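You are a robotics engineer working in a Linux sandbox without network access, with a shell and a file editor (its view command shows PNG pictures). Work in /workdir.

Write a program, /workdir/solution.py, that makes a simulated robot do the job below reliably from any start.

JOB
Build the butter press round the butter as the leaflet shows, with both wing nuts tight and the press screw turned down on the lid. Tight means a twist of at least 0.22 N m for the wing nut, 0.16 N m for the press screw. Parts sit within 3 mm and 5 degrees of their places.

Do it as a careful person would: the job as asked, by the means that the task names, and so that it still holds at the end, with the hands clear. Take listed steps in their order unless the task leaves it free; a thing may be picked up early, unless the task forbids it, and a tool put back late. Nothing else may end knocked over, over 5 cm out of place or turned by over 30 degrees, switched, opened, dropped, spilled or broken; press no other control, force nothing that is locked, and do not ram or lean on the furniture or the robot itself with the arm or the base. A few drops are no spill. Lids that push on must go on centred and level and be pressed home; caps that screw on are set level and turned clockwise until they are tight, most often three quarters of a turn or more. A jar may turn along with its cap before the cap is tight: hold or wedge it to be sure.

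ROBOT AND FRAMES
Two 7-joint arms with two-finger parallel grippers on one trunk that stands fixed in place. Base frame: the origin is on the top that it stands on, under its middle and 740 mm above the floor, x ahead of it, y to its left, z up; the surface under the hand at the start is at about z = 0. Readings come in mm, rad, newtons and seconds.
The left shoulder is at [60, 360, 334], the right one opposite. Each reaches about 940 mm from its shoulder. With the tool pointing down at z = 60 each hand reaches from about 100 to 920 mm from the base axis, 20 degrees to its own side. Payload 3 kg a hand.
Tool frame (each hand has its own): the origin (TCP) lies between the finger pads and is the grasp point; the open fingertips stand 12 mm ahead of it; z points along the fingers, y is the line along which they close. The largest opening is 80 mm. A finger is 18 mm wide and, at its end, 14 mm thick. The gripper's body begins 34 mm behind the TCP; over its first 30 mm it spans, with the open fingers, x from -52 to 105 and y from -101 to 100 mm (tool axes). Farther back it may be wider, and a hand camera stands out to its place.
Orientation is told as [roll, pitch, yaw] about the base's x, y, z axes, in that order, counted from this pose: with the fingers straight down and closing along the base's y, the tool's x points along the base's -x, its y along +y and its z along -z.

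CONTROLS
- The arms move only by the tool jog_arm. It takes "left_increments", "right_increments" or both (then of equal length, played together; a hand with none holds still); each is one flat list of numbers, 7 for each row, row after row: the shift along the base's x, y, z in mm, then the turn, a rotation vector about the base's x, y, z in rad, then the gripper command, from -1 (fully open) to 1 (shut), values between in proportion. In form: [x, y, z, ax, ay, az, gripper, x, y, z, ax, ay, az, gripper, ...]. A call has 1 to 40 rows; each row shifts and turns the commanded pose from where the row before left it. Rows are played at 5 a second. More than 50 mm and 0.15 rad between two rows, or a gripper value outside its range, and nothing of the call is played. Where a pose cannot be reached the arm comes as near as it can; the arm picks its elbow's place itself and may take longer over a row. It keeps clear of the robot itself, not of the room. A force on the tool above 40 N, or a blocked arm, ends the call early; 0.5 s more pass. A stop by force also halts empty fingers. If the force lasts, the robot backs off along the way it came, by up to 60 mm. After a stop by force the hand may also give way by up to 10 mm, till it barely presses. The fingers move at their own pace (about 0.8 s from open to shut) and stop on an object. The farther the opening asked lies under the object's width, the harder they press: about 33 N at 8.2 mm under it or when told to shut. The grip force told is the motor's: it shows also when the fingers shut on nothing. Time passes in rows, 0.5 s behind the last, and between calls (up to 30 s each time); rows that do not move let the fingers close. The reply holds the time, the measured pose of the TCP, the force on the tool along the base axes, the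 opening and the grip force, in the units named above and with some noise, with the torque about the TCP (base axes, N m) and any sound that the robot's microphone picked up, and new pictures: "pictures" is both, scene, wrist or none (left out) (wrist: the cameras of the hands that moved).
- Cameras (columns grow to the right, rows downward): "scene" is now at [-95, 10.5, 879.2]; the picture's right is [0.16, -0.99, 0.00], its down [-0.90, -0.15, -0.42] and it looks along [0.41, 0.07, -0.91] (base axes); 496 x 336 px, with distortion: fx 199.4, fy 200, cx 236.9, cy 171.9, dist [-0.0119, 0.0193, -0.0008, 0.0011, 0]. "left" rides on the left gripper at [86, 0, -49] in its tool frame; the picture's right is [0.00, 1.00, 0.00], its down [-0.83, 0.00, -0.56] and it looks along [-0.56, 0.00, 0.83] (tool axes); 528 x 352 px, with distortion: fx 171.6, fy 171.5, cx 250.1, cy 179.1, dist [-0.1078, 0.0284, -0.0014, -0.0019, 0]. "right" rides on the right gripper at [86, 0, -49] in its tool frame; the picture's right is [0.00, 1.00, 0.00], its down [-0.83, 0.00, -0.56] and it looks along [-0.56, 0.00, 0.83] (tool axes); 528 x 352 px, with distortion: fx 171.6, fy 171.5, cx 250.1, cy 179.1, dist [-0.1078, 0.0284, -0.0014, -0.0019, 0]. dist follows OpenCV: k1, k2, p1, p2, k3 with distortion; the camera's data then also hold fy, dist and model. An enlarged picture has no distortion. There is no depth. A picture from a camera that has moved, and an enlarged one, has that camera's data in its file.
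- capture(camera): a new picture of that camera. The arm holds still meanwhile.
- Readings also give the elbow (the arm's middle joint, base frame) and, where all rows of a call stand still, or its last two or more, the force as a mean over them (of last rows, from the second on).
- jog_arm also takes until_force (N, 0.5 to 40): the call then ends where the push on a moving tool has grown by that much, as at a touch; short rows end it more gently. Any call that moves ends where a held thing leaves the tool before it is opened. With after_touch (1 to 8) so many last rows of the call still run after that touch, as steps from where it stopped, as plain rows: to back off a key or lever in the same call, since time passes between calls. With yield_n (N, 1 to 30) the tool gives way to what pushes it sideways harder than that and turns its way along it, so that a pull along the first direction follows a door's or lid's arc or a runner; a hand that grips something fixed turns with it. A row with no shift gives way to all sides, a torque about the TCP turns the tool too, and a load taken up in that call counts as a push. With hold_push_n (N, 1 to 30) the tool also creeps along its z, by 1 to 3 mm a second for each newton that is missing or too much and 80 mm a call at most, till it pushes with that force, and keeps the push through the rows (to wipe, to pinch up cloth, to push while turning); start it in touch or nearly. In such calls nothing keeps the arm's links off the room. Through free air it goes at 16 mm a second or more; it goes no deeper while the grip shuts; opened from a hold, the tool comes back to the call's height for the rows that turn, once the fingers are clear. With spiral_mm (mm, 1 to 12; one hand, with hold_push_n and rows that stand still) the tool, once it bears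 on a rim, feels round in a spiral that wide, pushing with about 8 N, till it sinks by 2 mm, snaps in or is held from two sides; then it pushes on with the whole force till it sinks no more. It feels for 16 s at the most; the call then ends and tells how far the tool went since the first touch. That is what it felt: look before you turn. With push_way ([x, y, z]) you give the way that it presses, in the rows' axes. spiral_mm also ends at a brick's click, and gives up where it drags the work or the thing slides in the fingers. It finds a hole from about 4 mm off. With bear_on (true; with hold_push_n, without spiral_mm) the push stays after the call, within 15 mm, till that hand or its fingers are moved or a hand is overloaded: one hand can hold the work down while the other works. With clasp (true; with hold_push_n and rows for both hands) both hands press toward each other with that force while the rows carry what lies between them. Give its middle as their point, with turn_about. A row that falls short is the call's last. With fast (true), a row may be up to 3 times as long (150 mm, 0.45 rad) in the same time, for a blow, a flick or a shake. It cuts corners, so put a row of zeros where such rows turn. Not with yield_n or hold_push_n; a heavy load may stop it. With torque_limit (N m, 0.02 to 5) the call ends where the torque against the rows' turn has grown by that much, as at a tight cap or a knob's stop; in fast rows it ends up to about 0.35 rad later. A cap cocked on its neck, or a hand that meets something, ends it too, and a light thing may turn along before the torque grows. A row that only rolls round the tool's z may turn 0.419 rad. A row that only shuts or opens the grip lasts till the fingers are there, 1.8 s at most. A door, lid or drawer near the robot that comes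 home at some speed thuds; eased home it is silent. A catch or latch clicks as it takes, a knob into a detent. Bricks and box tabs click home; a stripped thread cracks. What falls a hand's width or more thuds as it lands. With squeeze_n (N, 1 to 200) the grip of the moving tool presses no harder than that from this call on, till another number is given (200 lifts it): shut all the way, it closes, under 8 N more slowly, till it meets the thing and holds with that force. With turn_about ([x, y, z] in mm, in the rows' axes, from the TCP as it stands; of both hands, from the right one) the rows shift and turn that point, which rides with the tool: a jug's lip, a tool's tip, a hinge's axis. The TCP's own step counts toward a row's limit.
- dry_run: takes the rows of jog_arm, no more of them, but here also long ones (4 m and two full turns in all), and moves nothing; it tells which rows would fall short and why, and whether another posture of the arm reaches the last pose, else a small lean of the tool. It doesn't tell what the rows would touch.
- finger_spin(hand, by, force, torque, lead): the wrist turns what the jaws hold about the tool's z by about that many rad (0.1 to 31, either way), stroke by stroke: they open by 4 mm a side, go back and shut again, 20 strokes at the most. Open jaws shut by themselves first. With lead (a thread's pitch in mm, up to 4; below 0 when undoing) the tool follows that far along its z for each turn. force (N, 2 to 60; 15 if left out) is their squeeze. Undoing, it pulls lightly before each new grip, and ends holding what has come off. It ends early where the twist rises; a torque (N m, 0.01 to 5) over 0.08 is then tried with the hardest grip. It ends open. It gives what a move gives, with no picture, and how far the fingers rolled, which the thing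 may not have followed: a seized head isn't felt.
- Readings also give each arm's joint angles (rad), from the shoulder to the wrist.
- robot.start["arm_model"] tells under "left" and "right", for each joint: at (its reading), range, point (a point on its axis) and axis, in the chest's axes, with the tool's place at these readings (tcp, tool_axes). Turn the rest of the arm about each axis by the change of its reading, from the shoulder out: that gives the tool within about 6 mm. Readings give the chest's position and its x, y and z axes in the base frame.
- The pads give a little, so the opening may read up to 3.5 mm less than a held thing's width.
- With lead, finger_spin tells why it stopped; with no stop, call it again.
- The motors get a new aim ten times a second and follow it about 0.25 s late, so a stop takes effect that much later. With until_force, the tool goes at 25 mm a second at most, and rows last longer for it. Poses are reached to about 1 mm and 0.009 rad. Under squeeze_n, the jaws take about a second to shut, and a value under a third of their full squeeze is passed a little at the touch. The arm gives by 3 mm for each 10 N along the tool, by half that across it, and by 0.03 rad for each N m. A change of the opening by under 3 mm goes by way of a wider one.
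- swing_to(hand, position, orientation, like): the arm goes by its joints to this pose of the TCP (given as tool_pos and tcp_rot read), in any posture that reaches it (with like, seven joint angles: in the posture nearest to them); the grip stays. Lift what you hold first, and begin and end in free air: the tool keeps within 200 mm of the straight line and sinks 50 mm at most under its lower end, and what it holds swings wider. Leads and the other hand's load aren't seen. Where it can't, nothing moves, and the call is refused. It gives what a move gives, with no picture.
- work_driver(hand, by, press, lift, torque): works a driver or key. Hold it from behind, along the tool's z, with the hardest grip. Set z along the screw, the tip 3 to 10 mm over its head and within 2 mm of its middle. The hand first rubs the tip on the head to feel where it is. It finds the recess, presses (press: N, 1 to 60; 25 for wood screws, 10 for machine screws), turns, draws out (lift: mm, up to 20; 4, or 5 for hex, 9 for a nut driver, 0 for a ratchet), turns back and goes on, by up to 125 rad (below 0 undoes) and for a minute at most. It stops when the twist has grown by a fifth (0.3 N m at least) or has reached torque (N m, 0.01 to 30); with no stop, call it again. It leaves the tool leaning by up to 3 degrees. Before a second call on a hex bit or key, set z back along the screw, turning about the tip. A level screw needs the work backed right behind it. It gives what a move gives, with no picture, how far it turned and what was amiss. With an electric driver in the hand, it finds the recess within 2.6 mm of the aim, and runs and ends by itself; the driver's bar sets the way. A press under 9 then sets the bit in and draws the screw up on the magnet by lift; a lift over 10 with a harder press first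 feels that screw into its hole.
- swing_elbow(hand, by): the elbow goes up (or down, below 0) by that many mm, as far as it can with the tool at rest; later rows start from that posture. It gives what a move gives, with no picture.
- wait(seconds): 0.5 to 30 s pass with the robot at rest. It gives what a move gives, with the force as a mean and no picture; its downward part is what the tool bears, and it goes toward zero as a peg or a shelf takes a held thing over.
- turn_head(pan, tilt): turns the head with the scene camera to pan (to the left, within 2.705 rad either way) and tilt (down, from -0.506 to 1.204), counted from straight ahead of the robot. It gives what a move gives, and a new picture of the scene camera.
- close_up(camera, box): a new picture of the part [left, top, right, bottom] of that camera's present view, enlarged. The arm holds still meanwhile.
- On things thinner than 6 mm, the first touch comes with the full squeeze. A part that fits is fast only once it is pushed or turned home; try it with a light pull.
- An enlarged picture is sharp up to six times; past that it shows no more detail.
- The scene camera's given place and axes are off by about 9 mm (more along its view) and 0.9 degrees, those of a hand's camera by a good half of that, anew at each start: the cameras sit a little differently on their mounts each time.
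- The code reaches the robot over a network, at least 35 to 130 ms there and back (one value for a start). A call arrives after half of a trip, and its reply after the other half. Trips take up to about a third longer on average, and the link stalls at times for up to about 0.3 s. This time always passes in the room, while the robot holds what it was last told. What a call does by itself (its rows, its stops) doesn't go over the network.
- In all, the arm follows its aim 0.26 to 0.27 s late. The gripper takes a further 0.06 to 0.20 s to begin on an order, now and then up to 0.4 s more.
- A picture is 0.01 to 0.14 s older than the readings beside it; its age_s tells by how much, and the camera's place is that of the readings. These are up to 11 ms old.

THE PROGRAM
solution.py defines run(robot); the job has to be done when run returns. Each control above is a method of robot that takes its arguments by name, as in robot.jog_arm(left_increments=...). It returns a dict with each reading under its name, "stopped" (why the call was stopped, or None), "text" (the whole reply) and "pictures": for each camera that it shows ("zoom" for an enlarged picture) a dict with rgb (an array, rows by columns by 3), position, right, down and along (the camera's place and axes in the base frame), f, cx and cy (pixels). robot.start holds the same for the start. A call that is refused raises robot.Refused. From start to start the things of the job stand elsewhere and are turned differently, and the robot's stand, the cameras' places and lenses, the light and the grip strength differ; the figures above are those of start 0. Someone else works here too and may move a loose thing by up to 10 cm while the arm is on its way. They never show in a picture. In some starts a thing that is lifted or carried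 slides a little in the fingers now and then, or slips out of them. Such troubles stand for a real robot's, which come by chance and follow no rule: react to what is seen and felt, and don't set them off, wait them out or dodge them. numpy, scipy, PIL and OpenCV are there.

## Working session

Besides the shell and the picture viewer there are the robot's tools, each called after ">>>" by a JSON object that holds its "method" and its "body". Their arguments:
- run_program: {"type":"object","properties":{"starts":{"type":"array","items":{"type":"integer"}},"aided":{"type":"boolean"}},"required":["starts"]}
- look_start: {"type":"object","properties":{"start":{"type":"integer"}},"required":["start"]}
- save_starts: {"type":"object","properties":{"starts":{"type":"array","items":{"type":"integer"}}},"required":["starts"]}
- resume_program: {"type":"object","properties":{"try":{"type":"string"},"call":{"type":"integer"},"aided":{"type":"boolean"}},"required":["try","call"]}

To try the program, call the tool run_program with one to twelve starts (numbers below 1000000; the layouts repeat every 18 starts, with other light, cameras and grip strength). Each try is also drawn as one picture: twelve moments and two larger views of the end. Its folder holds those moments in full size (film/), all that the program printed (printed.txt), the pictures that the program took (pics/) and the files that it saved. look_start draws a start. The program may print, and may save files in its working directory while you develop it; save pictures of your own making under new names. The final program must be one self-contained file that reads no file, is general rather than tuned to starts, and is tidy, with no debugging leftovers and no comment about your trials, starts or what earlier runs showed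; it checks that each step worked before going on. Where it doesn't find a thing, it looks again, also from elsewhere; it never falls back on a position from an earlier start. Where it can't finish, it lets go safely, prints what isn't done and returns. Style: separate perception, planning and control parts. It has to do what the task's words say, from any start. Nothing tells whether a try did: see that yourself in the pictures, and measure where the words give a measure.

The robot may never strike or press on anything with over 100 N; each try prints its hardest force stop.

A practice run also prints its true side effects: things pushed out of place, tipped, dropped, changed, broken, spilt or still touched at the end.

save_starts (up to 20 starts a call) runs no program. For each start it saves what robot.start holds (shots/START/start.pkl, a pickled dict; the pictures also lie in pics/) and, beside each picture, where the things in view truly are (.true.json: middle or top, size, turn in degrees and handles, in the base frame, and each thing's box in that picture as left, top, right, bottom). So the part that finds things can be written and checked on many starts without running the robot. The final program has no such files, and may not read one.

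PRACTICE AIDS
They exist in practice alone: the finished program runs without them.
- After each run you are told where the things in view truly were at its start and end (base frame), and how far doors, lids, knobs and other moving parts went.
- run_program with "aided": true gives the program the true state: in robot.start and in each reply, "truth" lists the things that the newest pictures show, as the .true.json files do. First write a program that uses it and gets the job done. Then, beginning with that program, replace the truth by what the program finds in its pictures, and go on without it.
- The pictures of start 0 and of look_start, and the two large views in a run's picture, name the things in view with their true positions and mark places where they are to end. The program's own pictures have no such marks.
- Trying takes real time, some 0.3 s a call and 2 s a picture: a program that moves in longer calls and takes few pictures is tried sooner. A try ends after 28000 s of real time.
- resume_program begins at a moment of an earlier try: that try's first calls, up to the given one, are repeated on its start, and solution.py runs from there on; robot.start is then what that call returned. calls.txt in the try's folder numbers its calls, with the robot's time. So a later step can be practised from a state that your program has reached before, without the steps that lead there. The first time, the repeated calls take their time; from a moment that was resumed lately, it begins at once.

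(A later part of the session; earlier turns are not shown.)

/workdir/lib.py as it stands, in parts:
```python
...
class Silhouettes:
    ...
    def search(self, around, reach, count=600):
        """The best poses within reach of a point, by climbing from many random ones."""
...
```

```bash
cd /workdir && cat src/a_geometry.py src/b_kit.py
```

```text
"""Builds the butter press round the butter, step by step as its leaflet shows.

Lengths are in mm, angles in rad, and poses are 4 x 4 matrices in the base frame.
The file has five parts: geometry, the kit, perception, planning and control,
and at the end the job itself.
"""
import copy
import functools
import heapq
import itertools
from dataclasses import dataclass, field, replace

import cv2
import numpy as np
from scipy.spatial.distance import cdist
from scipy.spatial.transform import Rotation
from scipy.stats import qmc

# ======================================================================================
# Geometry
# ======================================================================================

UP = np.array([0.0, 0.0, 1.0])


def shift(x=0.0, y=0.0, z=0.0):
    pose = np.eye(4)
    pose[:3, 3] = x, y, z
    return pose


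def turn(x=0.0, y=0.0, z=0.0):
    """The pose that turns by the rotation vector (x, y, z)."""
    pose = np.eye(4)
    pose[:3, :3] = cv2.Rodrigues(np.array([x, y, z], float))[0]
    return pose


def turn_about(point, angle):
    """The pose that turns about an upright axis through a point."""
    return shift(*point) @ turn(z=angle) @ shift(*-point)


def righting(direction):
    """The smallest turn that makes a direction point up."""
    return turn(*Rotation.align_vectors([UP], [direction])[0].as_rotvec())


def inverse(pose):
    result = np.eye(4)
    result[:3, :3] = pose[:3, :3].T
    result[:3, 3] = -pose[:3, :3].T @ pose[:3, 3]
    return result


def apply(pose, points):
    return np.asarray(points, float) @ pose[:3, :3].T + pose[:3, 3]


def rotation_vector(pose):
    rotation = pose[:3, :3]
    axis = (rotation - rotation.T)[[2, 0, 1], [1, 2, 0]]
    angle = np.arctan2(norm(axis), rotation.trace() - 1)
    return Rotation.from_matrix(rotation).as_rotvec() if angle > 3 else axis * angle / (norm(axis) + 1e-15)


def difference(start, end):
    """Shift and rotation vector, in base axes, that lead from one pose to another."""
    return np.r_[end[:3, 3] - start[:3, 3], rotation_vector(end[:3, :3] @ start[:3, :3].T)]


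def advance(pose, step):
    """The opposite of difference."""
    result = turn(*step[3:]) @ pose
    result[:3, 3] = pose[:3, 3] + step[:3]
    return result


def heading(pose):
    return float(np.arctan2(pose[1, 0], pose[0, 0]))


def wrap(angle):
    return (angle + np.pi) % (2 * np.pi) - np.pi


def unit(vectors):
    return vectors / (np.linalg.norm(vectors, axis=-1, keepdims=True) + 1e-12)


def cross(first, second):
    return first[..., [1, 2, 0]] * second[..., [2, 0, 1]] - first[..., [2, 0, 1]] * second[..., [1, 2, 0]]


def norm(vector):
    return float(np.dot(vector, vector)) ** 0.5


def lean(pose):
    """How far a pose's z is from upright."""
    return float(np.arccos(min(abs(pose[2, 2]), 1)))


def is_upright(pose):
    return pose[2, 2] > 0.999


def levelled(pose, height):
    return shift(*pose[:2, 3], height) @ turn(z=heading(pose))


DOWN = np.diag([-1.0, 1.0, -1.0, 1.0])       # the tool at roll, pitch and yaw of zero


class Shape:
    """A rigid thing: solid boxes and upright cylinders, and the edges a camera can follow."""

    SPACING = 3.0

    def __init__(self):
        self.boxes, self.cylinders = [], []
        self.points, self.tangents = np.zeros((0, 3)), np.zeros((0, 3))

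    def _add_edge(self, points, tangents):
        self.points = np.vstack([self.points, points])
        self.tangents = np.vstack([self.tangents, unit(tangents)])

    def line(self, start, end):
        start, span = np.array(start, float), np.subtract(end, start)
        count = int(np.clip(norm(span) / self.SPACING, 3, 24))
        steps = np.linspace(0, 1, count + 2)[1:-1, None]
        self._add_edge(start + steps * span, np.tile(span, (count, 1)))
        return self

    def chain(self, corners):
        for start, end in zip(corners, corners[1:]):
            self.line(start, end)
        return self

    def loop(self, corners):
        return self.chain(corners + corners[:1])

    def rectangle(self, x, y, z):
        return self.loop([(x[0], y[0], z), (x[1], y[0], z), (x[1], y[1], z), (x[0], y[1], z)])

    def circle(self, x, y, z, radius):
        angles = np.linspace(0, 2 * np.pi, int(np.clip(4 * radius, 18, 40)), endpoint=False)
        outward = np.c_[np.cos(angles), np.sin(angles), 0 * angles]
        self._add_edge([x, y, z] + radius * outward, np.cross(UP, outward))
        return self

    def solid(self, x, y, z):
        self.boxes.append(np.sort(np.array([x, y, z], float), axis=1).T)
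        return self

    def box(self, x, y, z, chamfer=0.0):
        """A solid box with its edges; the lower ones may be chamfered."""
        waist = z[0] + 1.5 * chamfer
        self.solid(x, y, (waist, z[1])).rectangle(x, y, z[1]).rectangle(x, y, waist)
        for corner in itertools.product(x, y):
            self.line((*corner, waist), (*corner, z[1]))
        if chamfer:
            foot = [(low + chamfer, high - chamfer) for low, high in (x, y)]
            self.solid(*foot, z).rectangle(*foot, z[0])
            for outer, inner in zip(itertools.product(x, y), itertools.product(*foot)):
                self.line((*outer, waist), (*inner, z[0]))
        return self

    def cylinder(self, x, y, radius, z, rims=()):
        self.cylinders.append((x, y, radius, *z))
        for height in rims:
            self.circle(x, y, height, radius)
        return self

    def joined(self, other, pose):
        """This shape together with another that stands upright in it."""
        whole = Shape()
        corners = (apply(pose, list(itertools.product(*box.T))) for box in other.boxes)
        whole.boxes = self.boxes + [np.array([points.min(0), points.max(0)]) for points in corners]
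        whole.cylinders = self.cylinders + [(*apply(pose, [x, y, 0])[:2], radius, low + pose[2, 3], high + pose[2, 3])
                                            for x, y, radius, low, high in other.cylinders]
        whole._add_edge(self.points, self.tangents)
        whole._add_edge(apply(pose, other.points), other.tangents @ pose[:3, :3].T)
        return whole

    def hull_boxes(self):
        """Lower and upper corners of boxes that hold all the solids."""
        rounds = [[(x - r, y - r, low), (x + r, y + r, high)] for x, y, r, low, high in self.cylinders]
        return np.array(self.boxes + rounds, float)

    def corners(self):
        boxes = self.hull_boxes()
        return np.array(list(itertools.product(*zip(boxes[:, 0].min(0), boxes[:, 1].max(0)))))

    def centre(self):
        return self.corners().mean(0)

    def holds(self, points):
        """Which of the points lie within a solid."""
        inside = [((points > low) & (points < high)).all(1) for low, high in self.boxes]
        inside += [(np.hypot(*(points[:, :2] - [x, y]).T) < radius) & (points[:, 2] > low) & (points[:, 2] < high)
                   for x, y, radius, low, high in self.cylinders]
        return np.any(inside, axis=0)

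    def skin(self, count):
        """Points spread evenly over the surface, and the outward directions there."""
        corners = self.corners()
        points = qmc.scale(qmc.Halton(3, seed=0).random(60 * count), corners[0] - 1, corners[-1] + 1)
        normals = np.transpose([1.0 * self.holds(points - step) - self.holds(points + step) for step in np.eye(3)])
        chosen = np.flatnonzero(normals.any(1))[:count]
        return points[chosen], normals[chosen]

    def edges_from(self, eye):
        """Points and tangents of all edges, with the cylinders' outlines as seen from eye."""
        points, tangents = [self.points], [self.tangents]
        for x, y, radius, low, high in self.cylinders:
            distance = np.hypot(eye[0] - x, eye[1] - y)
            if distance > radius:
                heights = np.linspace(low, high, int(np.clip((high - low) / 2.5, 4, 14)) + 2)[1:-1]
                toward = np.arctan2(eye[1] - y, eye[0] - x)
                for angle in toward + np.array([-1, 1]) * np.arccos(radius / distance):
                    foot = [x + radius * np.cos(angle), y + radius * np.sin(angle), 0]
                    points.append(foot + heights[:, None] * UP)
                    tangents.append(np.tile(UP, (len(heights), 1)))
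        return np.vstack(points), np.vstack(tangents)

    def blocks(self, eye, points, shrink=0.2):
        """Which of the straight ways from eye to the points pass through a solid."""
        way = points - eye
        way[np.abs(way) < 1e-9] = 1e-9
        blocked = np.zeros(len(points), bool)
        for low, high in self.boxes:
            a, b = (low + shrink - eye) / way, (high - shrink - eye) / way
            blocked |= np.minimum(a, b).max(1).clip(min=0) < np.maximum(a, b).min(1).clip(max=1)
        for x, y, radius, low, high in self.cylinders:
            offset = eye[:2] - [x, y]
            square = (way[:, :2] ** 2).sum(1)
            middle = -way[:, :2] @ offset / square
            half = middle ** 2 - (offset @ offset - (radius - shrink) ** 2) / square
            half = np.sqrt(half.clip(min=0))
            a, b = (low + shrink - eye[2]) / way[:, 2], (high - shrink - eye[2]) / way[:, 2]
            enter = np.maximum(middle - half, np.minimum(a, b)).clip(min=0)
            blocked |= enter < np.minimum(middle + half, np.maximum(a, b)).clip(max=1)
        return blocked


def span(half):
    return (-half, half)


# ======================================================================================
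# The kit. A part's origin is the middle of its underside; the board's x is its long axis.
# ======================================================================================

TOP = 28.0                      # height of the board's top
RIM = TOP + 64.0                # height of the mould's rim
SHOULDER, STUD = 126.0, 158.0   # heights of the posts' shoulders and of their threaded tips
POST = 108.0                    # from the board's middle to a post

# Colours as redness, blueness and brightness against the mat (logarithms), and their spreads.
MAT = (0.01, 0.0, -0.1), (0.045, 0.06, 0.6)
DARK_WOOD = (0.41, -0.08, -0.40), (0.12, 0.12, 0.45)
BROWN_WOOD = (0.47, -0.28, -0.25), (0.10, 0.12, 0.60)
AMBER_WOOD = (0.40, -0.28, 0.15), (0.10, 0.12, 0.40)
PALE_WOOD = (0.30, -0.17, 0.33), (0.10, 0.12, 0.35)
YELLOW = (0.23, -0.39, 0.52), (0.12, 0.15, 0.35)
CHINA = (0.19, -0.03, 0.25), (0.08, 0.12, 0.40)
BRASS = (0.35, -0.65, 0.10), (0.22, 0.33, 1.00)
STEEL = (0.14, 0.07, 0.10), (0.06, 0.07, 0.50)
WHITE = (0.16, 0.07, 0.50), (0.09, 0.10, 0.40)


@dataclass(eq=False)
class Kind:
    """A sort of thing as it stands on the table."""
    shape: Shape
    foot: float                 # height of its underside
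    patches: list               # colour, x values, y values and height of spots on its upper faces
    period: float = np.pi       # the turn after which it looks the same; 0 if it is round
    holder: str = ""            # what it comes standing in
    sockets: tuple = ()         # and where in that
    faintest: float = 0.45      # the least that its edges agree with a close view of it
    trim: tuple = ()            # its other colours

    @property
    def colours(self):
        return [colour for colour, *_ in self.patches] + list(self.trim)


@dataclass(eq=False)
class Thing:
    name: str
    shape: Shape
    pose: np.ndarray = field(default_factory=shift)
    kind: Kind = None

    def centre(self):
        return apply(self.pose, self.shape.centre())

    def surroundings(self, margin):
        """The corners of a box that leaves a margin round it."""
        corners = self.shape.corners()
        return apply(self.pose, corners + margin * np.sign(corners - self.shape.centre()) * [1, 1, 0.2])

    def bottom(self):
        """The height of its lowest point."""
        return apply(self.pose, self.shape.points)[:, 2].min()

    def at(self, pose):
        return Thing(self.name, self.shape, pose, self.kind)


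def board_shape():
    shape = Shape().box(span(130), span(70), (0, TOP)).rectangle(span(35.7), span(17.6), TOP)
    for sign in (-1, 1):
        shape.rectangle(span(78.75), (sign * 26.9, sign * 42.1), TOP)
        shape.cylinder(sign * POST, 0, 12, (TOP, TOP + 3), rims=[TOP + 3])
        shape.cylinder(sign * POST, 0, 8, (TOP + 3, SHOULDER), rims=[SHOULDER])
        shape.cylinder(sign * POST, 0, 4, (SHOULDER, STUD))
    return shape


def side_shape():
    """The grooves face the side's +y."""
    shape = Shape().solid(span(78), (-7, 2), (0, 74)).solid(span(78), span(7), (0, 10))
    for x in (-78, -63.5), span(49.5), (63.5, 78):
        shape.solid(x, (0, 7), (0, 74))
    half = [(78, -7), (78, 7), (63.5, 7), (63.5, 2), (49.5, 2), (49.5, 7)]
    outline = half + [(-x, y) for x, y in half[::-1]]
    for x, y in itertools.product(span(78), span(7)):
        shape.line((x, y, 2), (x, y, 74))
    for sign in (-1, 1):
        shape.chain([(sign * x, 7, z) for x, z in ((49.5, 74), (49.5, 10), (63.5, 10), (63.5, 74))])
    return shape.loop([(x, y, 74) for x, y in outline]).rectangle(span(78), span(6.5), 0.1)


def clamp_shape():
    shape = Shape().solid(span(6.5), span(49.25), (28.5, 36)).rectangle(span(6.5), span(49.25), 36)
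    for y in (-49.25, -42), (42, 49.25):
        shape.solid(span(6.5), y, (0, 36)).rectangle(span(5.5), y, 0.1)
    for x in span(6.5):
        shape.chain([(x, -42, 2), (x, -42, 28.5), (x, 42, 28.5), (x, 42, 2)])
        for y in span(49.25):
            shape.line((x, y, 2), (x, y, 36))
    return shape


def crossbar_shape():
    shape = Shape().box(span(125), span(17), (0, 20)).circle(0, 0, 22, 12).circle(0, 0, 22, 7)
    return shape.circle(-POST, 0, 20, 4.7).circle(POST, 0, 20, 4.7)


def nut_shape():
    shape = Shape().cylinder(0, 0, 8.7, (0, 12.8), rims=[0.3, 12.5]).circle(0, 0, 12.8, 4.1)
    wing = (8, 13.5), (12, 21.8), (16.5, 22.6), (20, 20.5), (21, 13), (14, 2.2), (9, 2.2)
    for sign in (-1, 1):
        shape.solid((sign * 8, sign * 15), span(2), (3, 14)).solid((sign * 12, sign * 20), span(2), (12, 22))
        for y in span(2):
            shape.chain([(sign * x, y, z) for x, z in wing])
    return shape


def screw_shape():
    shape = Shape().cylinder(0, 0, 3.8, (0, 16), rims=[0.5]).cylinder(0, 0, 6.2, (16, 52.5))
    return shape.cylinder(0, 0, 20.5, (52.5, 69.5), rims=[52.5, 69.5])


def plate_shape():
    shape = Shape().box(span(49), span(26.5), (6, 18)).solid(span(35), span(17), (0, 6))
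    for sign in (-1, 1):        # the border of its pattern
        shape.line((-37, sign * 21.5, 18), (37, sign * 21.5, 18)).line((sign * 44, -14, 18), (sign * 44, 14, 18))
    return shape.rectangle(span(34.5), span(16.5), 0.1)


def butter_shape():
    shape = Shape().solid(span(45), span(23), (0, 39)).rectangle(span(45.2), span(23.2), 39.2)
    for corner in itertools.product(span(45.2), span(23.2)):
        shape.line((*corner, 2), (*corner, 38))
    return shape.rectangle(span(45.2), span(23.2), 0.8)


def dish_shape():
    shape = Shape().solid(span(62), span(42), (0, 3.5))
    for sign in (-1, 1):
        shape.solid(span(62), (sign * 39, sign * 43), (0, 9)).line((-52, sign * 44.5, 9), (52, sign * 44.5, 9))
        shape.solid((sign * 59, sign * 63), span(42), (0, 9)).line((sign * 64.5, -32, 9), (sign * 64.5, 32, 9))
    return shape


KINDS = {
    "board": Kind(board_shape(), 0, [(DARK_WOOD, (-120, -60, 0, 60, 120), (-56, 56), TOP)], trim=[STEEL]),
    "crossbar": Kind(crossbar_shape(), 0, [(DARK_WOOD, (-90, -60, -30, 30, 60, 90), (0,), 20)], trim=[BRASS]),
    "rack": Kind(Shape().box(span(90), span(48), (0, 18)), 0, [(BROWN_WOOD, (-84, 84), (-42, 0, 42), 18)]),
    "side": Kind(side_shape(), 8, [(PALE_WOOD, (-70, -35, 0, 35, 70), (0,), 74)], 2 * np.pi, "rack", [(0, 26)]),
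    "block": Kind(Shape().box(span(85), span(43), (0, 24)), 0, [(BROWN_WOOD, (-78, -30, 28, 78), (-37, 37), 24)]),
    "end": Kind(Shape().box(span(6.5), span(32), (0, 64), chamfer=2), 8,
                [(PALE_WOOD, (0,), (-24, -8, 8, 24), 64)], np.pi, "block", [(-60, 0), (0, 0)]),
    "screw": Kind(screw_shape(), 8, [(DARK_WOOD, (-11, 0, 11), (-11, 0, 11), 72)], 0, "block", [(57.5, 0)],
                  faintest=0.3, trim=[STEEL]),
    "dish": Kind(dish_shape(), 0, [(CHINA, (-58, 58), (-38, 0, 38), 7)]),
    "butter": Kind(butter_shape(), 4, [(YELLOW, (-38, 0, 38), (-17, 17), 40)], np.pi, "dish", [(0, 0)]),
    "lid": Kind(Shape().box(span(49), span(26.5), (0, 14), chamfer=2).cylinder(0, 0, 12, (14, 34), rims=[34]), 0,
                [(PALE_WOOD, (-40, 40), (-18, 18), 14), (DARK_WOOD, (-5, 5), (-5, 5), 34)]),
    "plate": Kind(plate_shape(), 0, [(AMBER_WOOD, (-40, 0, 40), (-18, 0, 18), 18)]),
    "clamp": Kind(clamp_shape(), 0, [(BRASS, (0,), (-40, -20, 0, 20, 40), 36)]),
    "nut": Kind(nut_shape(), 0, [(BRASS, (0,), (-6, 6), 13), (BRASS, (-17, 17), (0,), 22),
                                 (BRASS, (-11, 11), (0,), 17)]),
}
COUNTS = {"side": 2, "end": 2, "clamp": 2, "nut": 2}
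LEAFLET_LEAN = 0.46
CLUTTER_HEIGHT = 100.0


def finger_shape(opening):
    shape = Shape()
    for sign in (-1, 1):
        for x, y, z in (9.5, (0, 14.5), (-8, 12)), (11, (7, 22), (-19, -8)), (13, (10, 27), (-34, -19)):
            shape.solid(span(x), sign * (opening / 2 + np.array(y)), z)
    return shape


HAND_BODY = (Shape().solid(span(22), span(101), (-50, -34)).solid(span(32), span(101), (-100, -50))
             .solid((-52, 0), span(15), (-76, -44))             # the plug
             .solid((0, 105), span(16), (-80, -34))             # the camera and its bracket
             .solid(span(50), span(50), (-290, -100))           # the wrist
             .solid(span(37), (-94, 0), (-160, -102)))          # and its handle
FOREARM = Shape().solid(span(52), (-55, 130), (-260, 52))
HAND_OUTLINE = [(105, 0, -50), (-52, 0, -60)] + [(x, y, -60) for x in span(28) for y in (-101, -55, 55, 101)]


def visible_hand(opening):
    """What the hand's camera sees of its own hand."""
    return finger_shape(opening + 0.6).solid(span(23), span(101), (-70, -35))


def hand_shape(opening):
    shape = finger_shape(opening)
    shape.boxes += HAND_BODY.boxes
    return shape
```

```bash
cd /workdir && cat dev.py build.py x10.py tp.py t2.py allplan tp lg
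```

```text
import pickle, time, traceback, os, copy
RESUME = None
_log, _views, _state = [], [], dict(calls=0, clock=0, truth=None, job=None)
NAMES={'press board':'board','pattern plate':'plate','butter block':'butter','long mould side':'side','short mould end':'end','brass clamp':'clamp','pressing lid':'lid','crossbar':'crossbar','wing nut':'nut','press screw':'screw','grooved block':'rack','holding block':'block','butter dish':'dish'}
def _fmt(a):
    if isinstance(a, Thing):
        s = f"<{a.name} {_fmt(a.pose[:3,3])} {np.degrees(heading(a.pose)):.1f}"
        c = [t for t in _state['truth'] or [] if NAMES.get(t['name']) == a.name]
        if c:
            t = min(c, key=lambda t: norm(np.array(t['centre']) - a.centre()))
            s += f" err {_fmt(a.centre() - t['centre'])} {(np.degrees(heading(a.pose)) - t['yaw'] + 90) % 180 - 90:.1f} t{t['tilt']}"
        return s + ">"
    if isinstance(a, View): return f"v{a.number}"
    if isinstance(a, np.ndarray) and a.shape == (6,): return _fmt(a[:3]) + '(' + ' '.join('%.0f' % (1000 * v) for v in a[3:]) + ')'
    if isinstance(a, (list, tuple, np.ndarray)): return '[' + ' '.join(_fmt(v) for v in a) + ']'
    if isinstance(a, (float, np.floating)): return ('%.2f' if abs(a) < 3 else '%.1f') % a
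    return str(a)
def note(*a):
    _out.write(f"{_state['calls']:4d} {_state['clock']:6.1f} " + ' '.join(_fmt(x) for x in a) + '\n'); _out.flush()
    for v in a:
        if isinstance(v, View) and _state['job'] and _state['job'].press:
            _views.append((a[0], v.number, [copy.copy(t) for t in _state['job'].scene], [copy.copy(t) for t in a if isinstance(t, Thing)], v.mount.pose.copy()))
_shots = {}
_look = Hand.look
def _logged_look(self, points):
    v = _look(self, points); v.number = _state['calls']
    _shots[v.number] = dict(pic=_state['pic'], hand=self.side, pose=self.pose, width=self.width, mount=self.mount.pose, truth=_state['truth'])
    return v
Hand.look = _logged_look
class Proxy:
    def __init__(s, robot): s._r, s.start, s.Refused = robot, robot.start, robot.Refused
    def __getattr__(s, name):
        if name.startswith('_'): raise AttributeError(name)
        def call(**k):
            _state['calls'] += 1
            r = getattr(s._r, name)(**k)
            _state['clock'] = r.get('clock', _state['clock'])
            for line in r.get('text', '').splitlines():
                if any(w in line.lower() for w in ('sound', 'heard', 'thud', 'click', 'crack', 'slid', 'gave way')): note('TEXT', name, line[:250])
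            if r.get('pictures'):
                _state['pic'] = list(r['pictures'].values())[0]
                if r.get('truth'): _state['truth'] = r['truth']
            return r
        return call
def checkpoint(job):
    robots = [h.robot for h in job.hands]
    for h in job.hands: h.robot = None; h.arm.descents = {}; h.reply = None
    _dump((job, _state['calls']), f"state{_state['calls']}.pkl")
    for h, r in zip(job.hands, robots): h.robot = r
    note('CHECKPOINT')
_CLASSES = {c.__name__: c for c in (Job, Hand, Arm, Thing, Shape, Kind, Route, Plan, Grip, Step)}
class _P(pickle.Pickler):
    def persistent_id(s, o): return o.__name__ if isinstance(o, type) and _CLASSES.get(o.__name__) is o else None
    def reducer_override(s, o):
        if _CLASSES.get(type(o).__name__) is type(o): return object.__new__, (type(o),), o.__dict__
        return NotImplemented
class _U(pickle.Unpickler):
    def persistent_load(s, n): return _CLASSES[n]
def _dump(o, f):
    with open(f, 'wb') as h: _P(h).dump(o)
def load(f):
    with open(f, 'rb') as h: return _U(h).load()
def run(robot):
    global _out
    _out = open('log.txt', 'w'); robot = Proxy(robot); t0 = time.time()
    if RESUME:
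        job, _state['calls'] = load(RESUME)
        for h in job.hands: h.robot = robot
        for n, seats in job.open_seats.items(): seats[:] = [min(STEPS[n].seats, key=lambda x: norm((x - o)[:3, 3])) for o in seats]
        for t in job.things:
            if t.kind: t.kind = KINDS[t.name]; t.shape = t.kind.shape
    else: job = Job(robot)
    _state['job'] = job
    try: job.work()
    except Exception as e:
        note('FAILED', traceback.format_exc()); print('FAILED', repr(e))
    note('END', time.time() - t0, time.process_time())
    _dump((_shots, _views), 'views.pkl')
import glob,sys,re
def text(files): return ''.join(open(f).read() for f in files)
src=text(sorted(glob.glob('/workdir/src/[a-y]_*.py')))
dev=open('/workdir/dev.py').read()
open('/workdir/lib.py','w').write(src+dev+'\ndef note(*a): pass\n')
if len(sys.argv)>1:
    if sys.argv[1]=='final': out=''.join(l for l in src.splitlines(True) if not l.rstrip().endswith('# DEBUG'))
    else:
        out=src+dev
        if len(sys.argv)>2 and sys.argv[2]!='-': out=out.replace('RESUME = None','RESUME = %r'%('/workdir/runs/'+sys.argv[2]))
        out+=text(sys.argv[3:])
    open('/workdir/solution.py','w').write(out)

def _inspect(self, point, radius):
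    hand = self.left if point[1] > 40 else self.right
    self.take_turn(hand)
    views, eyes = [], []
    cands = [camera_over(point, 430, 0, 0.596, hand.camera)] + [camera_over(point, 460, hand.sign * yaw, 0.03, hand.camera) for yaw in (1.2, -1.2, 0, 2.2, -2.2, 0.6, -0.6)]
    for pose in cands:
        eye = (pose @ hand.camera)[:3, 3]
        if len(views) < 3 and all(norm(eye - e) > 200 for e in eyes) and hand.arm.leeway(pose, 0) > 0 and hand.arm.posture(pose).room > 0 and hand.swing(pose):
            hand.set_opening(80)
            views.append(hand.look([point + [a, b, c] for a in span(radius) for b in span(radius) for c in (-10, 30)])); eyes.append(eye)
    return views
def _work(self):
    rng = np.random.default_rng()
    self.persist(self.calibrate); self.survey()
    order = ['plate', 'side', 'side', 'end', 'end', 'clamp', 'clamp', 'lid', 'nut', 'nut', 'screw', 'crossbar', 'butter']
    for name in order:
        step = STEPS[name]
        try:
            plan = self.get_ready(plan_fittings(step, self.parts(step), self.goals(step), self.hands, self.scene, FAIR))
            if not plan: note('noplan', name); continue
            hand = plan.hand
            self.pick(plan)
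            way = path(hand.aim, plan.crossing[0]) + plan.crossing[1:]
            k = int(rng.uniform(0.15, 0.7) * len(way))
            rows = np.reshape(hand.increments(way[:k + 3])[f'{hand.side}_increments'], (-1, 7))[:40]
            rows[k:, 6] = 1 - min(plan.grip.width + 8, 80) / 40
            hand.read(hand.robot.jog_arm(**{f'{hand.side}_increments': rows.ravel().tolist()})); hand.lose_count()
            hand.opening = min(plan.grip.width + 8, 80); plan.held = None; at = hand.pose[:3, 3].copy()
            hand.robot.wait(seconds=2)
            self.things.remove(plan.part)
            v0 = self.overview(hand, float(np.clip(at[0], 280, 400)), float(np.clip(at[1], -300, 400)))
            known = [t.centre() for t in self.things if t.name in (name, name + '!')]
            c = [t for t in _state['truth'] if NAMES.get(t['name']) == name and all(norm(np.array(t['centre']) - x) > 12 for x in known)]
            if not c: note('lost', name, at); continue
            t = c[0]; p = np.array(t['centre'])
            self.things.append(Thing(name + '!', Shape().solid(*[span(s / 2) for s in t['size']]), shift(*p) @ turn(z=np.radians(t['yaw']))))
            views = _inspect(self, p + np.r_[rng.normal(0, 10, 2), 0], max(t['size']) / 2 + 45)
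            note('DROP', name, at, plan.part.pose[:3, 3], t['centre'], t['size'], t['yaw'], t['tilt'], v0, *views)
        except Trouble as e:
            note('TROUBLE', name, str(e)); self.back_off()
Job.work = _work
# offline: plan recoveries for the drop cases
from tl import *
import lib
np.set_printoptions(precision=0,suppress=True,linewidth=200)
class H:
    def __init__(s,side,st): s.side=side; s.arm=Arm(st['arm_model'][side],np.array(st['chest position']))
st=pickle.load(open('/workdir/shots/0/start.pkl','rb'))
def built(press,name):
    sh=KINDS['board'].shape
    for n,s in STEPS.items():
        if n==name: break
        for seat in s.seats: sh=sh.joined(KINDS[n].shape,seat)
    return Thing('board',sh,press.pose,KINDS['board'])
def show(p):
    a=p.part.pose@p.grasp; b=p.goal@p.grasp; ax='xyz'[int(np.argmax(np.abs(p.grasp[:3,1])))]
    return f"[{p.hand.side[0]} c{p.cost:.0f} {'drag' if p.grip.drags else ax} t{np.arctan2(a[2,0],-a[2,2]):.1f}>{np.arctan2(b[2,0],-b[2,2]):.1f} up{np.round(p.goal[2,:3]).astype(int).tolist()} @{np.round(b[:3,3]).astype(int).tolist()}]".replace(', ',',')
def problem(c):
    f=f"tmp/ov/{c['id']}.pkl"
    if f not in [k[len('/workdir/'):] for k in POSES]: return None
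    pose=POSES['/workdir/'+f][2]; k=KINDS[c['name']]; part=Thing(c['name'],k.shape,pose.copy(),k)
    order=list(STEPS); early=order[:order.index(c['name'])]
    press=built(c['scene'][0],c['name'] if Obstacles([built(c['scene'][0],c['name'])]).clearance(k.shape,pose)>-3 else 'plate')
    scene=[press]+[TRUNK,WALL]+[t for t in c['scene'][1:] if t.name not in ('trunk','wall') and not t.name.endswith('!') and t.name not in early and Obstacles([t]).clearance(k.shape,pose)>-12]+[part]
    if part.name=='screw' and abs(pose[2,2])<.9:
        y=unit(np.cross(pose[:3,2],UP)); part.pose[:3,:3]=np.transpose([np.cross(y,pose[:3,2]),y,pose[:3,2]])
    return part,scene
if __name__=='__main__':
  for i,c in enumerate([c for c in cases() if c['tilt']>6 and not(c['name']=='butter' and c['tilt']>170)]):
    if i%2!=int(sys.argv[1]) or sys.argv[2:] and c['name'] not in sys.argv[2:] and c['id'] not in sys.argv[2:]: continue
    pr=problem(c)
    if not pr: continue
    part,scene=pr; hands=[H(h,st) for h in('left','right')]; step=STEPS[c['name']]; out=f"{c['name']} {c['id']} t{c['tilt']:.0f} up{np.round(100*part.pose[2,:3]).astype(int).tolist()} {c['centre']}"
    for n in range(4):
        t0=time.process_time(); P=Planner(step,step.seats,hands,scene)
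        p=next(P.rescues(part),None)
        out+=' '+(show(p) if p else 'NONE')+f'{time.process_time()-t0:.0f}s'
        if not p or p.grip.drags: break
        part.pose=p.goal
        if is_upright(p.goal): break
    print(out,flush=True)
from scenes import *
import sys
np.set_printoptions(precision=0,suppress=True,linewidth=200)
def show(tag,p,t0):
    print(f'  {tag} {p.part.name} {p.part.pose[:2,3]}->{p.goal[:2,3]} {p.hand.side[0]} c{p.cost:.1f} off{np.hypot(*p.grasp[:2,3]):.0f} tilt{lean(p.grasp):.2f} w{p.grip.width} room{p.route.room:.2f} n{len(p.route.poses)} {time.time()-t0:.0f}s',flush=True)
for s in map(int,sys.argv[1:]):
    scene=scene_of(s); hands=hands_of(s); B=scene[0]; print('start',s); T0=time.time()
    for n,step in STEPS.items():
        if n=='butter':
            bs=STEPS['crossbar']; bar=[t for t in scene if t.name=='crossbar'][0]; goals=bs.goals(B,bs.seats); later=[Thing('mould',MOULD,B.pose)]
            for _ in range(3):
                t0=time.time()
                if next(plan_fittings(bs,[bar],goals,hands,scene+later,EASY),None): break
                p=next(plan_detours(bs,bar,goals,hands,scene,later),None) or (None if _ else next(plan_detours(bs,bar,goals,hands,scene),None))
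                if not p: print('  NO PARK'); break
                show('drag' if p.grip.drags else 'CARRY',p,t0); bar.pose=p.goal
        seats=list(step.seats); tries=0
        while seats:
            t0=time.time(); parts=[t for t in scene if t.name==n]; goals=step.goals(B,seats)
            p=next(plan_fittings(step,parts,goals,hands,scene,FAIR),None)
            if not p and tries<3:
                tries+=1
                q=next((q for x in parts for q in plan_detours(step,x,goals,hands,scene)),None)
                if q: show('drag' if q.grip.drags else 'CARRY',q,t0); q.part.pose=q.goal; continue
            p=p or next(plan_fittings(step,parts,goals,hands,scene,DESPERATE),None)
            if not p: print('  NONE',n,[t.pose[:2,3] for t in parts],int(time.time()-t0)); part,goal=parts[0],goals[0]
            else:
                part,goal=p.part,p.goal
                if p.cost>7 or time.time()-t0>8: show('fit',p,t0)
            scene.remove(part); B.shape=B.shape.joined(part.shape,inverse(B.pose)@goal)
            seats.pop(int(np.argmin([norm((B.pose@x-goal)[:3,3]) for x in seats])))
    print('  total',int(time.time()-T0))
#!/bin/bash
cd /workdir; python build.py; export OMP_NUM_THREADS=1
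a=("$@"); [ $# = 0 ] && a=($(seq 0 17)); h=$(( (${#a[@]}+1)/2 ))
(timeout 570 python t2.py ${a[@]:0:$h} > tmp/o1.txt 2>&1 & timeout 570 python t2.py ${a[@]:$h} > tmp/o2.txt 2>&1; wait); cat tmp/o1.txt tmp/o2.txt | sed 's/\. / /g; s/\.\]/]/g; s/\[ /[/g; s/ tilt0.00//; s/ sk0.00//; s/ off0//; s/ n[0-9]* / /; s/ w[0-9]* / /' | awk '/^start/{printf "\n%s:",$2;next}{printf " |%s",$0}' | sed 's/  */ /g'
#!/bin/bash
cd /workdir; python build.py; (timeout 560 ./py tp.py 0 "$@" > tmp/o1.txt 2>&1 & timeout 560 ./py tp.py 1 "$@" > tmp/o2.txt 2>&1; wait); sort tmp/o1.txt tmp/o2.txt | sed 's/\. / /g; s/\.\]/]/; s/  */ /g' | cut -c1-250
#!/bin/bash
# lg RUN [from-call] [to-call] [width]
d=$(ls -d /workdir/runs/$1 /workdir/runs/$1* 2>/dev/null | head -1)
grep -v -E ' (detect|found) ' $d/log.txt | awk -v a=${2:-0} -v b=${3:-99999} '($1+0>=a && $1+0<=b) || /^[A-Za-z<]/' | grep -v -E "dry ok|^  File|^    +[~^a-z]|CHECKPOINT|Traceback" | cut -c1-${4:-230}
```

```bash
cd /workdir && grep -h -B3 "TROUBLE.*slipped" runs/0[0-3]*/log.txt runs/0*/*/log.txt 2>/dev/null | grep -E "plan|TROUBLE" | cut -c1-150 | head -40; ls runs | tail -30 | tr '\n' ' '; echo; grep -h -E " (refound|press moved) " runs/*/log.txt | awk '{print $3,$4}' | sort | uniq -c
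```

```text
 170  415.6 TROUBLE the part slipped out of the fingers
 117  302.6 TROUBLE the part slipped out of the fingers
 217  463.2 TROUBLE the part slipped out of the fingers [[245.8 -121.4 225.3] [-59.1 -879.8 420.6]]
 120  272.3 TROUBLE the part slipped out of the fingers [[-59.1 879.4 419.9] [452.5 37.5 198.7]]
 348  738.6 TROUBLE the part slipped out of the fingers [[-60.4 879.9 420.4] [316.2 -322.7 209.7]]
 375  791.8 TROUBLE the part slipped out of the fingers [[-60.6 880.2 419.6] [334.5 -340.4 209.8]]
  66  153.0 TROUBLE the part slipped out of the fingers [[-59.9 879.9 420.3] [307.3 54.3 159.6]]
  61  149.8 TROUBLE the part slipped out of the fingers [[-60.5 879.8 419.9] [195.4 219.6 181.3]]
025_start111 026_start7 027_start109 027_start112 027_start113 027_start114 027_start115 027_start116 027_start117 027_start119 027_start120 027_start122 027_start123 027_start129 028_start14 029_start14 030_start110 030_start114 030_start119 030_start120 030_start122 030_start123 030_start124 030_start125 031_start1 031_start13 031_start3 031_start5 031_start8 031_start9 
      1 press moved
     11 refound butter
      3 refound clamp
     21 refound crossbar
      4 refound end
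      3 refound lid
      8 refound nut
     12 refound plate
     26 refound screw
```

```bash
cd /workdir && cat > tmp/vs.py <<'E'
import glob,re,numpy as np,collections
d=collections.defaultdict(list)
for f in sorted(glob.glob('/workdir/runs/02[2-9]*/log.txt')+glob.glob('/workdir/runs/03*/log.txt')):
    for l in open(f):
        m=re.search(r'verify ([\d.]+) \[(\S+) (\S+) (\S+)\]\((\S+) (\S+) (\S+)\) v\d+ <(\w+)',l)
        if m: d[m[8]].append([float(x) for x in m.groups()[:7]])
np.set_printoptions(precision=2,suppress=True,linewidth=200)
for k,v in d.items():
    v=np.array(v); print(k,len(v),'agree',np.sort(v[:,0])[:5],np.median(v[:,0]),'xy',np.sort(np.hypot(v[:,1],v[:,2]))[-3:],'z',np.sort(v[:,3])[[0,1,-2,-1]],'rot',np.abs(v[:,4:]).max(0))
E
./py tmp/vs.py; cat tl2.py tl.py scenes.py reg.py | head -120
```

```text
plate 19 agree [0.64 0.75 0.79 0.8  0.81] 0.85 xy [0.83 0.87 2.01] z [-0.74 -0.65  2.23  4.  ] rot [ 9. 74.  7.]
butter 12 agree [0.77 0.78 0.82 0.82 0.82] 0.835 xy [1.71 1.94 1.98] z [0.28 0.29 2.07 2.92] rot [19. 53. 11.]
side 24 agree [0.87 0.88 0.91 0.91 0.92] 0.95 xy [1.09 1.3  1.77] z [-1.05 -1.03  0.85  0.88] rot [18. 10.  5.]
end 24 agree [0.76 0.82 0.86 0.89 0.89] 0.93 xy [1.02 1.09 1.26] z [-0.9  -0.76  2.14  2.41] rot [27. 14. 17.]
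clamp 20 agree [0.81 0.82 0.83 0.83 0.84] 0.89 xy [1.04 1.05 1.61] z [-0.84 -0.59  1.55  1.6 ] rot [18. 38.  9.]
lid 9 agree [0.68 0.73 0.73 0.76 0.76] 0.76 xy [1.04 1.23 1.27] z [-2.22 -1.75 -0.99 -0.11] rot [51. 44. 17.]
crossbar 8 agree [0.73 0.74 0.79 0.8  0.8 ] 0.8 xy [1.15 1.28 1.61] z [-0.35 -0.24  0.7   1.7 ] rot [7. 5. 7.]
nut 14 agree [0.48 0.48 0.5  0.53 0.56] 0.575 xy [0.63 0.65 1.06] z [-1.45 -1.04  0.12  0.46] rot [15. 25. 47.]
screw 6 agree [0.65 0.66 0.66 0.68 0.69] 0.67 xy [0.98 1.09 1.43] z [-0.29  0.21  0.9   1.25] rot [8. 9. 0.]
from tl import *
import lib,os
rng=np.random.default_rng(1); os.makedirs('tmp/ov',exist_ok=True)
last=[]
def note(*a):
    if a[0]=='refine': last[:]=a[1]
lib.note=note
for i,c in enumerate(cases()):
    off=rng.normal(0,10,2)
    if i%2!=int(sys.argv[1]) or sys.argv[2:] and c['name'] not in sys.argv[2:] and c['id'] not in sys.argv[2:]: continue
    k=KINDS[c['name']]; t0=time.process_time(); V=c['views'][1:]
    s,th=locate(V,c['name'],[t for t in c['scene'] if t.kind or t.name=='leaflet'],np.r_[c['centre'][:2]+off,20],60)
    sc=[t for t in c['scene'] if t.kind]
    e=norm(th.centre()-c['centre']); dt=abs(tilt(th.pose)-c['tilt'])
    if c['name']=='butter': dt=min(dt,abs(180-tilt(th.pose)-c['tilt']))
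    print(f"{c['name']:6s} {c['id']:7s} {time.process_time()-t0:.0f}s {s:.2f} ag {agreement(V,th,sc):.2f} err {e:.1f} tilt {c['tilt']:.0f}/{tilt(th.pose):.0f}",' '.join(f'{x:.2f}@{tilt(t.pose):.0f}' for x,t in sorted(last,key=lambda p:-p[0])[1:3]),'BAD' if e>4 or dt>6 else '',flush=True)
    r=norm(np.ptp(k.shape.corners(),axis=0))/2+12
    im=np.vstack([overlay(v,th,sc,c['centre'],r,300) for v in V]); cv2.putText(im,c['id'],(5,20),0,.6,(255,255,255),1)
    cv2.imwrite(f"tmp/ov/{c['id']}.png",im)
    if e<4: pickle.dump((c['name'],c['centre'],th.pose),open(f"tmp/ov/{c['id']}.pkl",'wb'))
from drops import *
import sys
import glob
POSES={f:pickle.load(open(f,'rb')) for f in glob.glob('/workdir/tmp/ov/*.pkl')}
def cases():
    C=drop_cases()
    for c in C:
        for t in c['scene']:
            if t.name.endswith('!'):
                t.kind=KINDS[t.name[:-1]]
                for p in POSES.values():
                    if p[0]==t.name[:-1] and norm(p[1]-t.pose[:3,3])<2: t.shape,t.pose=t.kind.shape,p[2]; break
    return C
def overlay(v,th,scene,p,r,size=200):
    im,M=crop(v,p,r,size)
    for m in match_edges([v],[th],[t for t in scene if t.kind],0):
        g,a=m.errors(1.3*m.blur)
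        for u,b in zip(m.pixels,a): cv2.circle(im,tuple(int(x) for x in (M@np.r_[u,1])*16),12,(0,255,0) if b>.4 else (0,0,255),-1,cv2.LINE_AA,4)
    return im
def tilt(P): return np.degrees(np.arccos(np.clip(P[2,2],-1,1)))
if __name__=='__main__':
    rng=np.random.default_rng(1)
    for i,c in enumerate(cases()):
        off=rng.normal(0,10,2)
        if i%2!=int(sys.argv[1]): continue
        k=KINDS[c['name']]; t0=time.process_time()
        S=Silhouettes(c['views'][1:],k,c['scene']); P=S.search(np.r_[c['centre'][:2]+off,20],70)
        th=Thing(c['name'],k.shape,P[0],k)
        print(f"{c['name']:6s} {c['id']:7s} {time.process_time()-t0:.1f}s sil {S.score(th):.2f} err {norm(th.centre()-c['centre']):.1f} tilt {c['tilt']:.0f} got",[int(tilt(p)) for p in P[:6]],flush=True)
from t3 import *
def scene_of(s):
    T=truth_scene(s); th=truth_things(T); N=lambda n:[t for t in th if t.name==n]
    for t in th:
        if t.name=='side': pass
    a,b=N('side'); mid=(a.pose[:3,3]+b.pose[:3,3])/2
    if not N('rack'): th.append(Thing('rack',KINDS['rack'].shape,shift(*mid[:2])@turn(z=heading(a.pose)),KINDS['rack']))
    e=min(N('end'),key=lambda t:t.pose[1,3])
    if not N('block'): th.append(Thing('block',KINDS['block'].shape,shift(*e.pose[:2,3])@turn(z=heading(e.pose)),KINDS['block']))
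    th+=[] if N('dish') else [Thing('dish',KINDS['dish'].shape,shift(z=-4)@N('butter')[0].pose,KINDS['dish'])]
    L=[t for t in T if t['name']=='leaflet'] or [dict(centre=[638,70],yaw=-90)]
    th.append(Thing('leaflet',Shape().solid((0,60),span(212),(0,300)),shift(*L[0]['centre'][:2])@turn(z=np.radians(L[0]['yaw']+90))@shift(-97.5)@turn(y=LEAFLET_LEAN)))
    old=pickle.load(open('/workdir/tmp/scene3.pkl','rb'))[0]
    th+=[t for t in old if not t.kind and t.name!='dish' and t.pose[1,3]<-430 and not(t.pose[0,3]<140 and t.pose[1,3]>-440)]
    th.sort(key=lambda t:t.name!='board')
    return th+[TRUNK,WALL]
class H:
    def __init__(s,side,st):
        s.side=side; s.arm=Arm(st['arm_model'][side],np.array(st['chest position'])); s.sign=1 if side=='left' else -1

def hands_of(s):
    st=pickle.load(open(f'/workdir/shots/{s}/start.pkl','rb')); return [H(h,st) for h in('left','right')]
# regression of the first survey on stored views
from dv import *
import glob,sys,os,lib
def mk(s): return View(s['pic'],Thing('m',None,s['mount']),[Thing('f',visible_hand(s['width']),s['pose'])])
def sets(pats=('025','027','030','031','03[2-9]','0[4-9]?')):
    for d in sorted(sum((glob.glob(f'/workdir/runs/{p}_*') for p in pats),[])):
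        if os.path.exists(d+'/views.pkl'): yield d
def small(d):
    f=d+'/survey.pkl'
    if not os.path.exists(f):
        shots,_=load(d+'/views.pkl'); ks=sorted(shots)
        pickle.dump([shots[k] for k in ks[:9]] if len(ks)>=9 and ks[0]<12 and shots[ks[6]]['truth'] else None,open(f,'wb'))
    return pickle.load(open(f,'rb'))
if __name__=='__main__':
    part,of=int(sys.argv[1]),int(sys.argv[2])
    for i,d in enumerate(sets(sys.argv[3:]) if sys.argv[3:] else sets()):
        if i%of!=part: continue
        S=small(d)
        if not S: continue
        T=[]
        for s in S[6:9][::-1]:
            for t in truth_things(s['truth']):
                if all(u.name!=t.name or norm(u.pose[:2,3]-t.pose[:2,3])>5 for u in T): T.append(t)
        it=iter(S[6:9]); job=object.__new__(Job); job.left=job.right=None
        job.overview=lambda *a: mk(next(it)); job.things=[]; job.open_seats={n:list(s.seats) for n,s in STEPS.items()}
        job.press=[t for t in T if t.name=='board'][0]; job.missing=[]
        low=[]
        def note(*a):
            if a[0]=='detect' and a[3] and (a[3][0]>(.3 if not a[2] else .45)) and a[3][0]<.6: low.append(f'{a[1]}{"*" if a[2] else ""}:{a[3][0]:.2f}')
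        lib.note=note
        t0=time.process_time(); job.survey(); out=[]
        for n in list(KINDS)[1:]:
            f=[t for t in job.things if t.name==n]
            if len(f)!=COUNTS.get(n,1): out.append(f'MISSING {n}')
            for t in f:
                e=err(t,T)
                if norm(e[:2])>4 or abs(e[2])>6: out.append(f'{n} err {np.round(e)}')
        cl=[np.round(t.pose[:2,3]).astype(int).tolist() for t in job.things if t.name=='clutter' and -420<t.pose[1,3]<600 and t.pose[0,3]<600]
        print(os.path.basename(d),f'{time.process_time()-t0:.0f}s',*out,'| low',*low,'| cl',*cl,flush=True)
```

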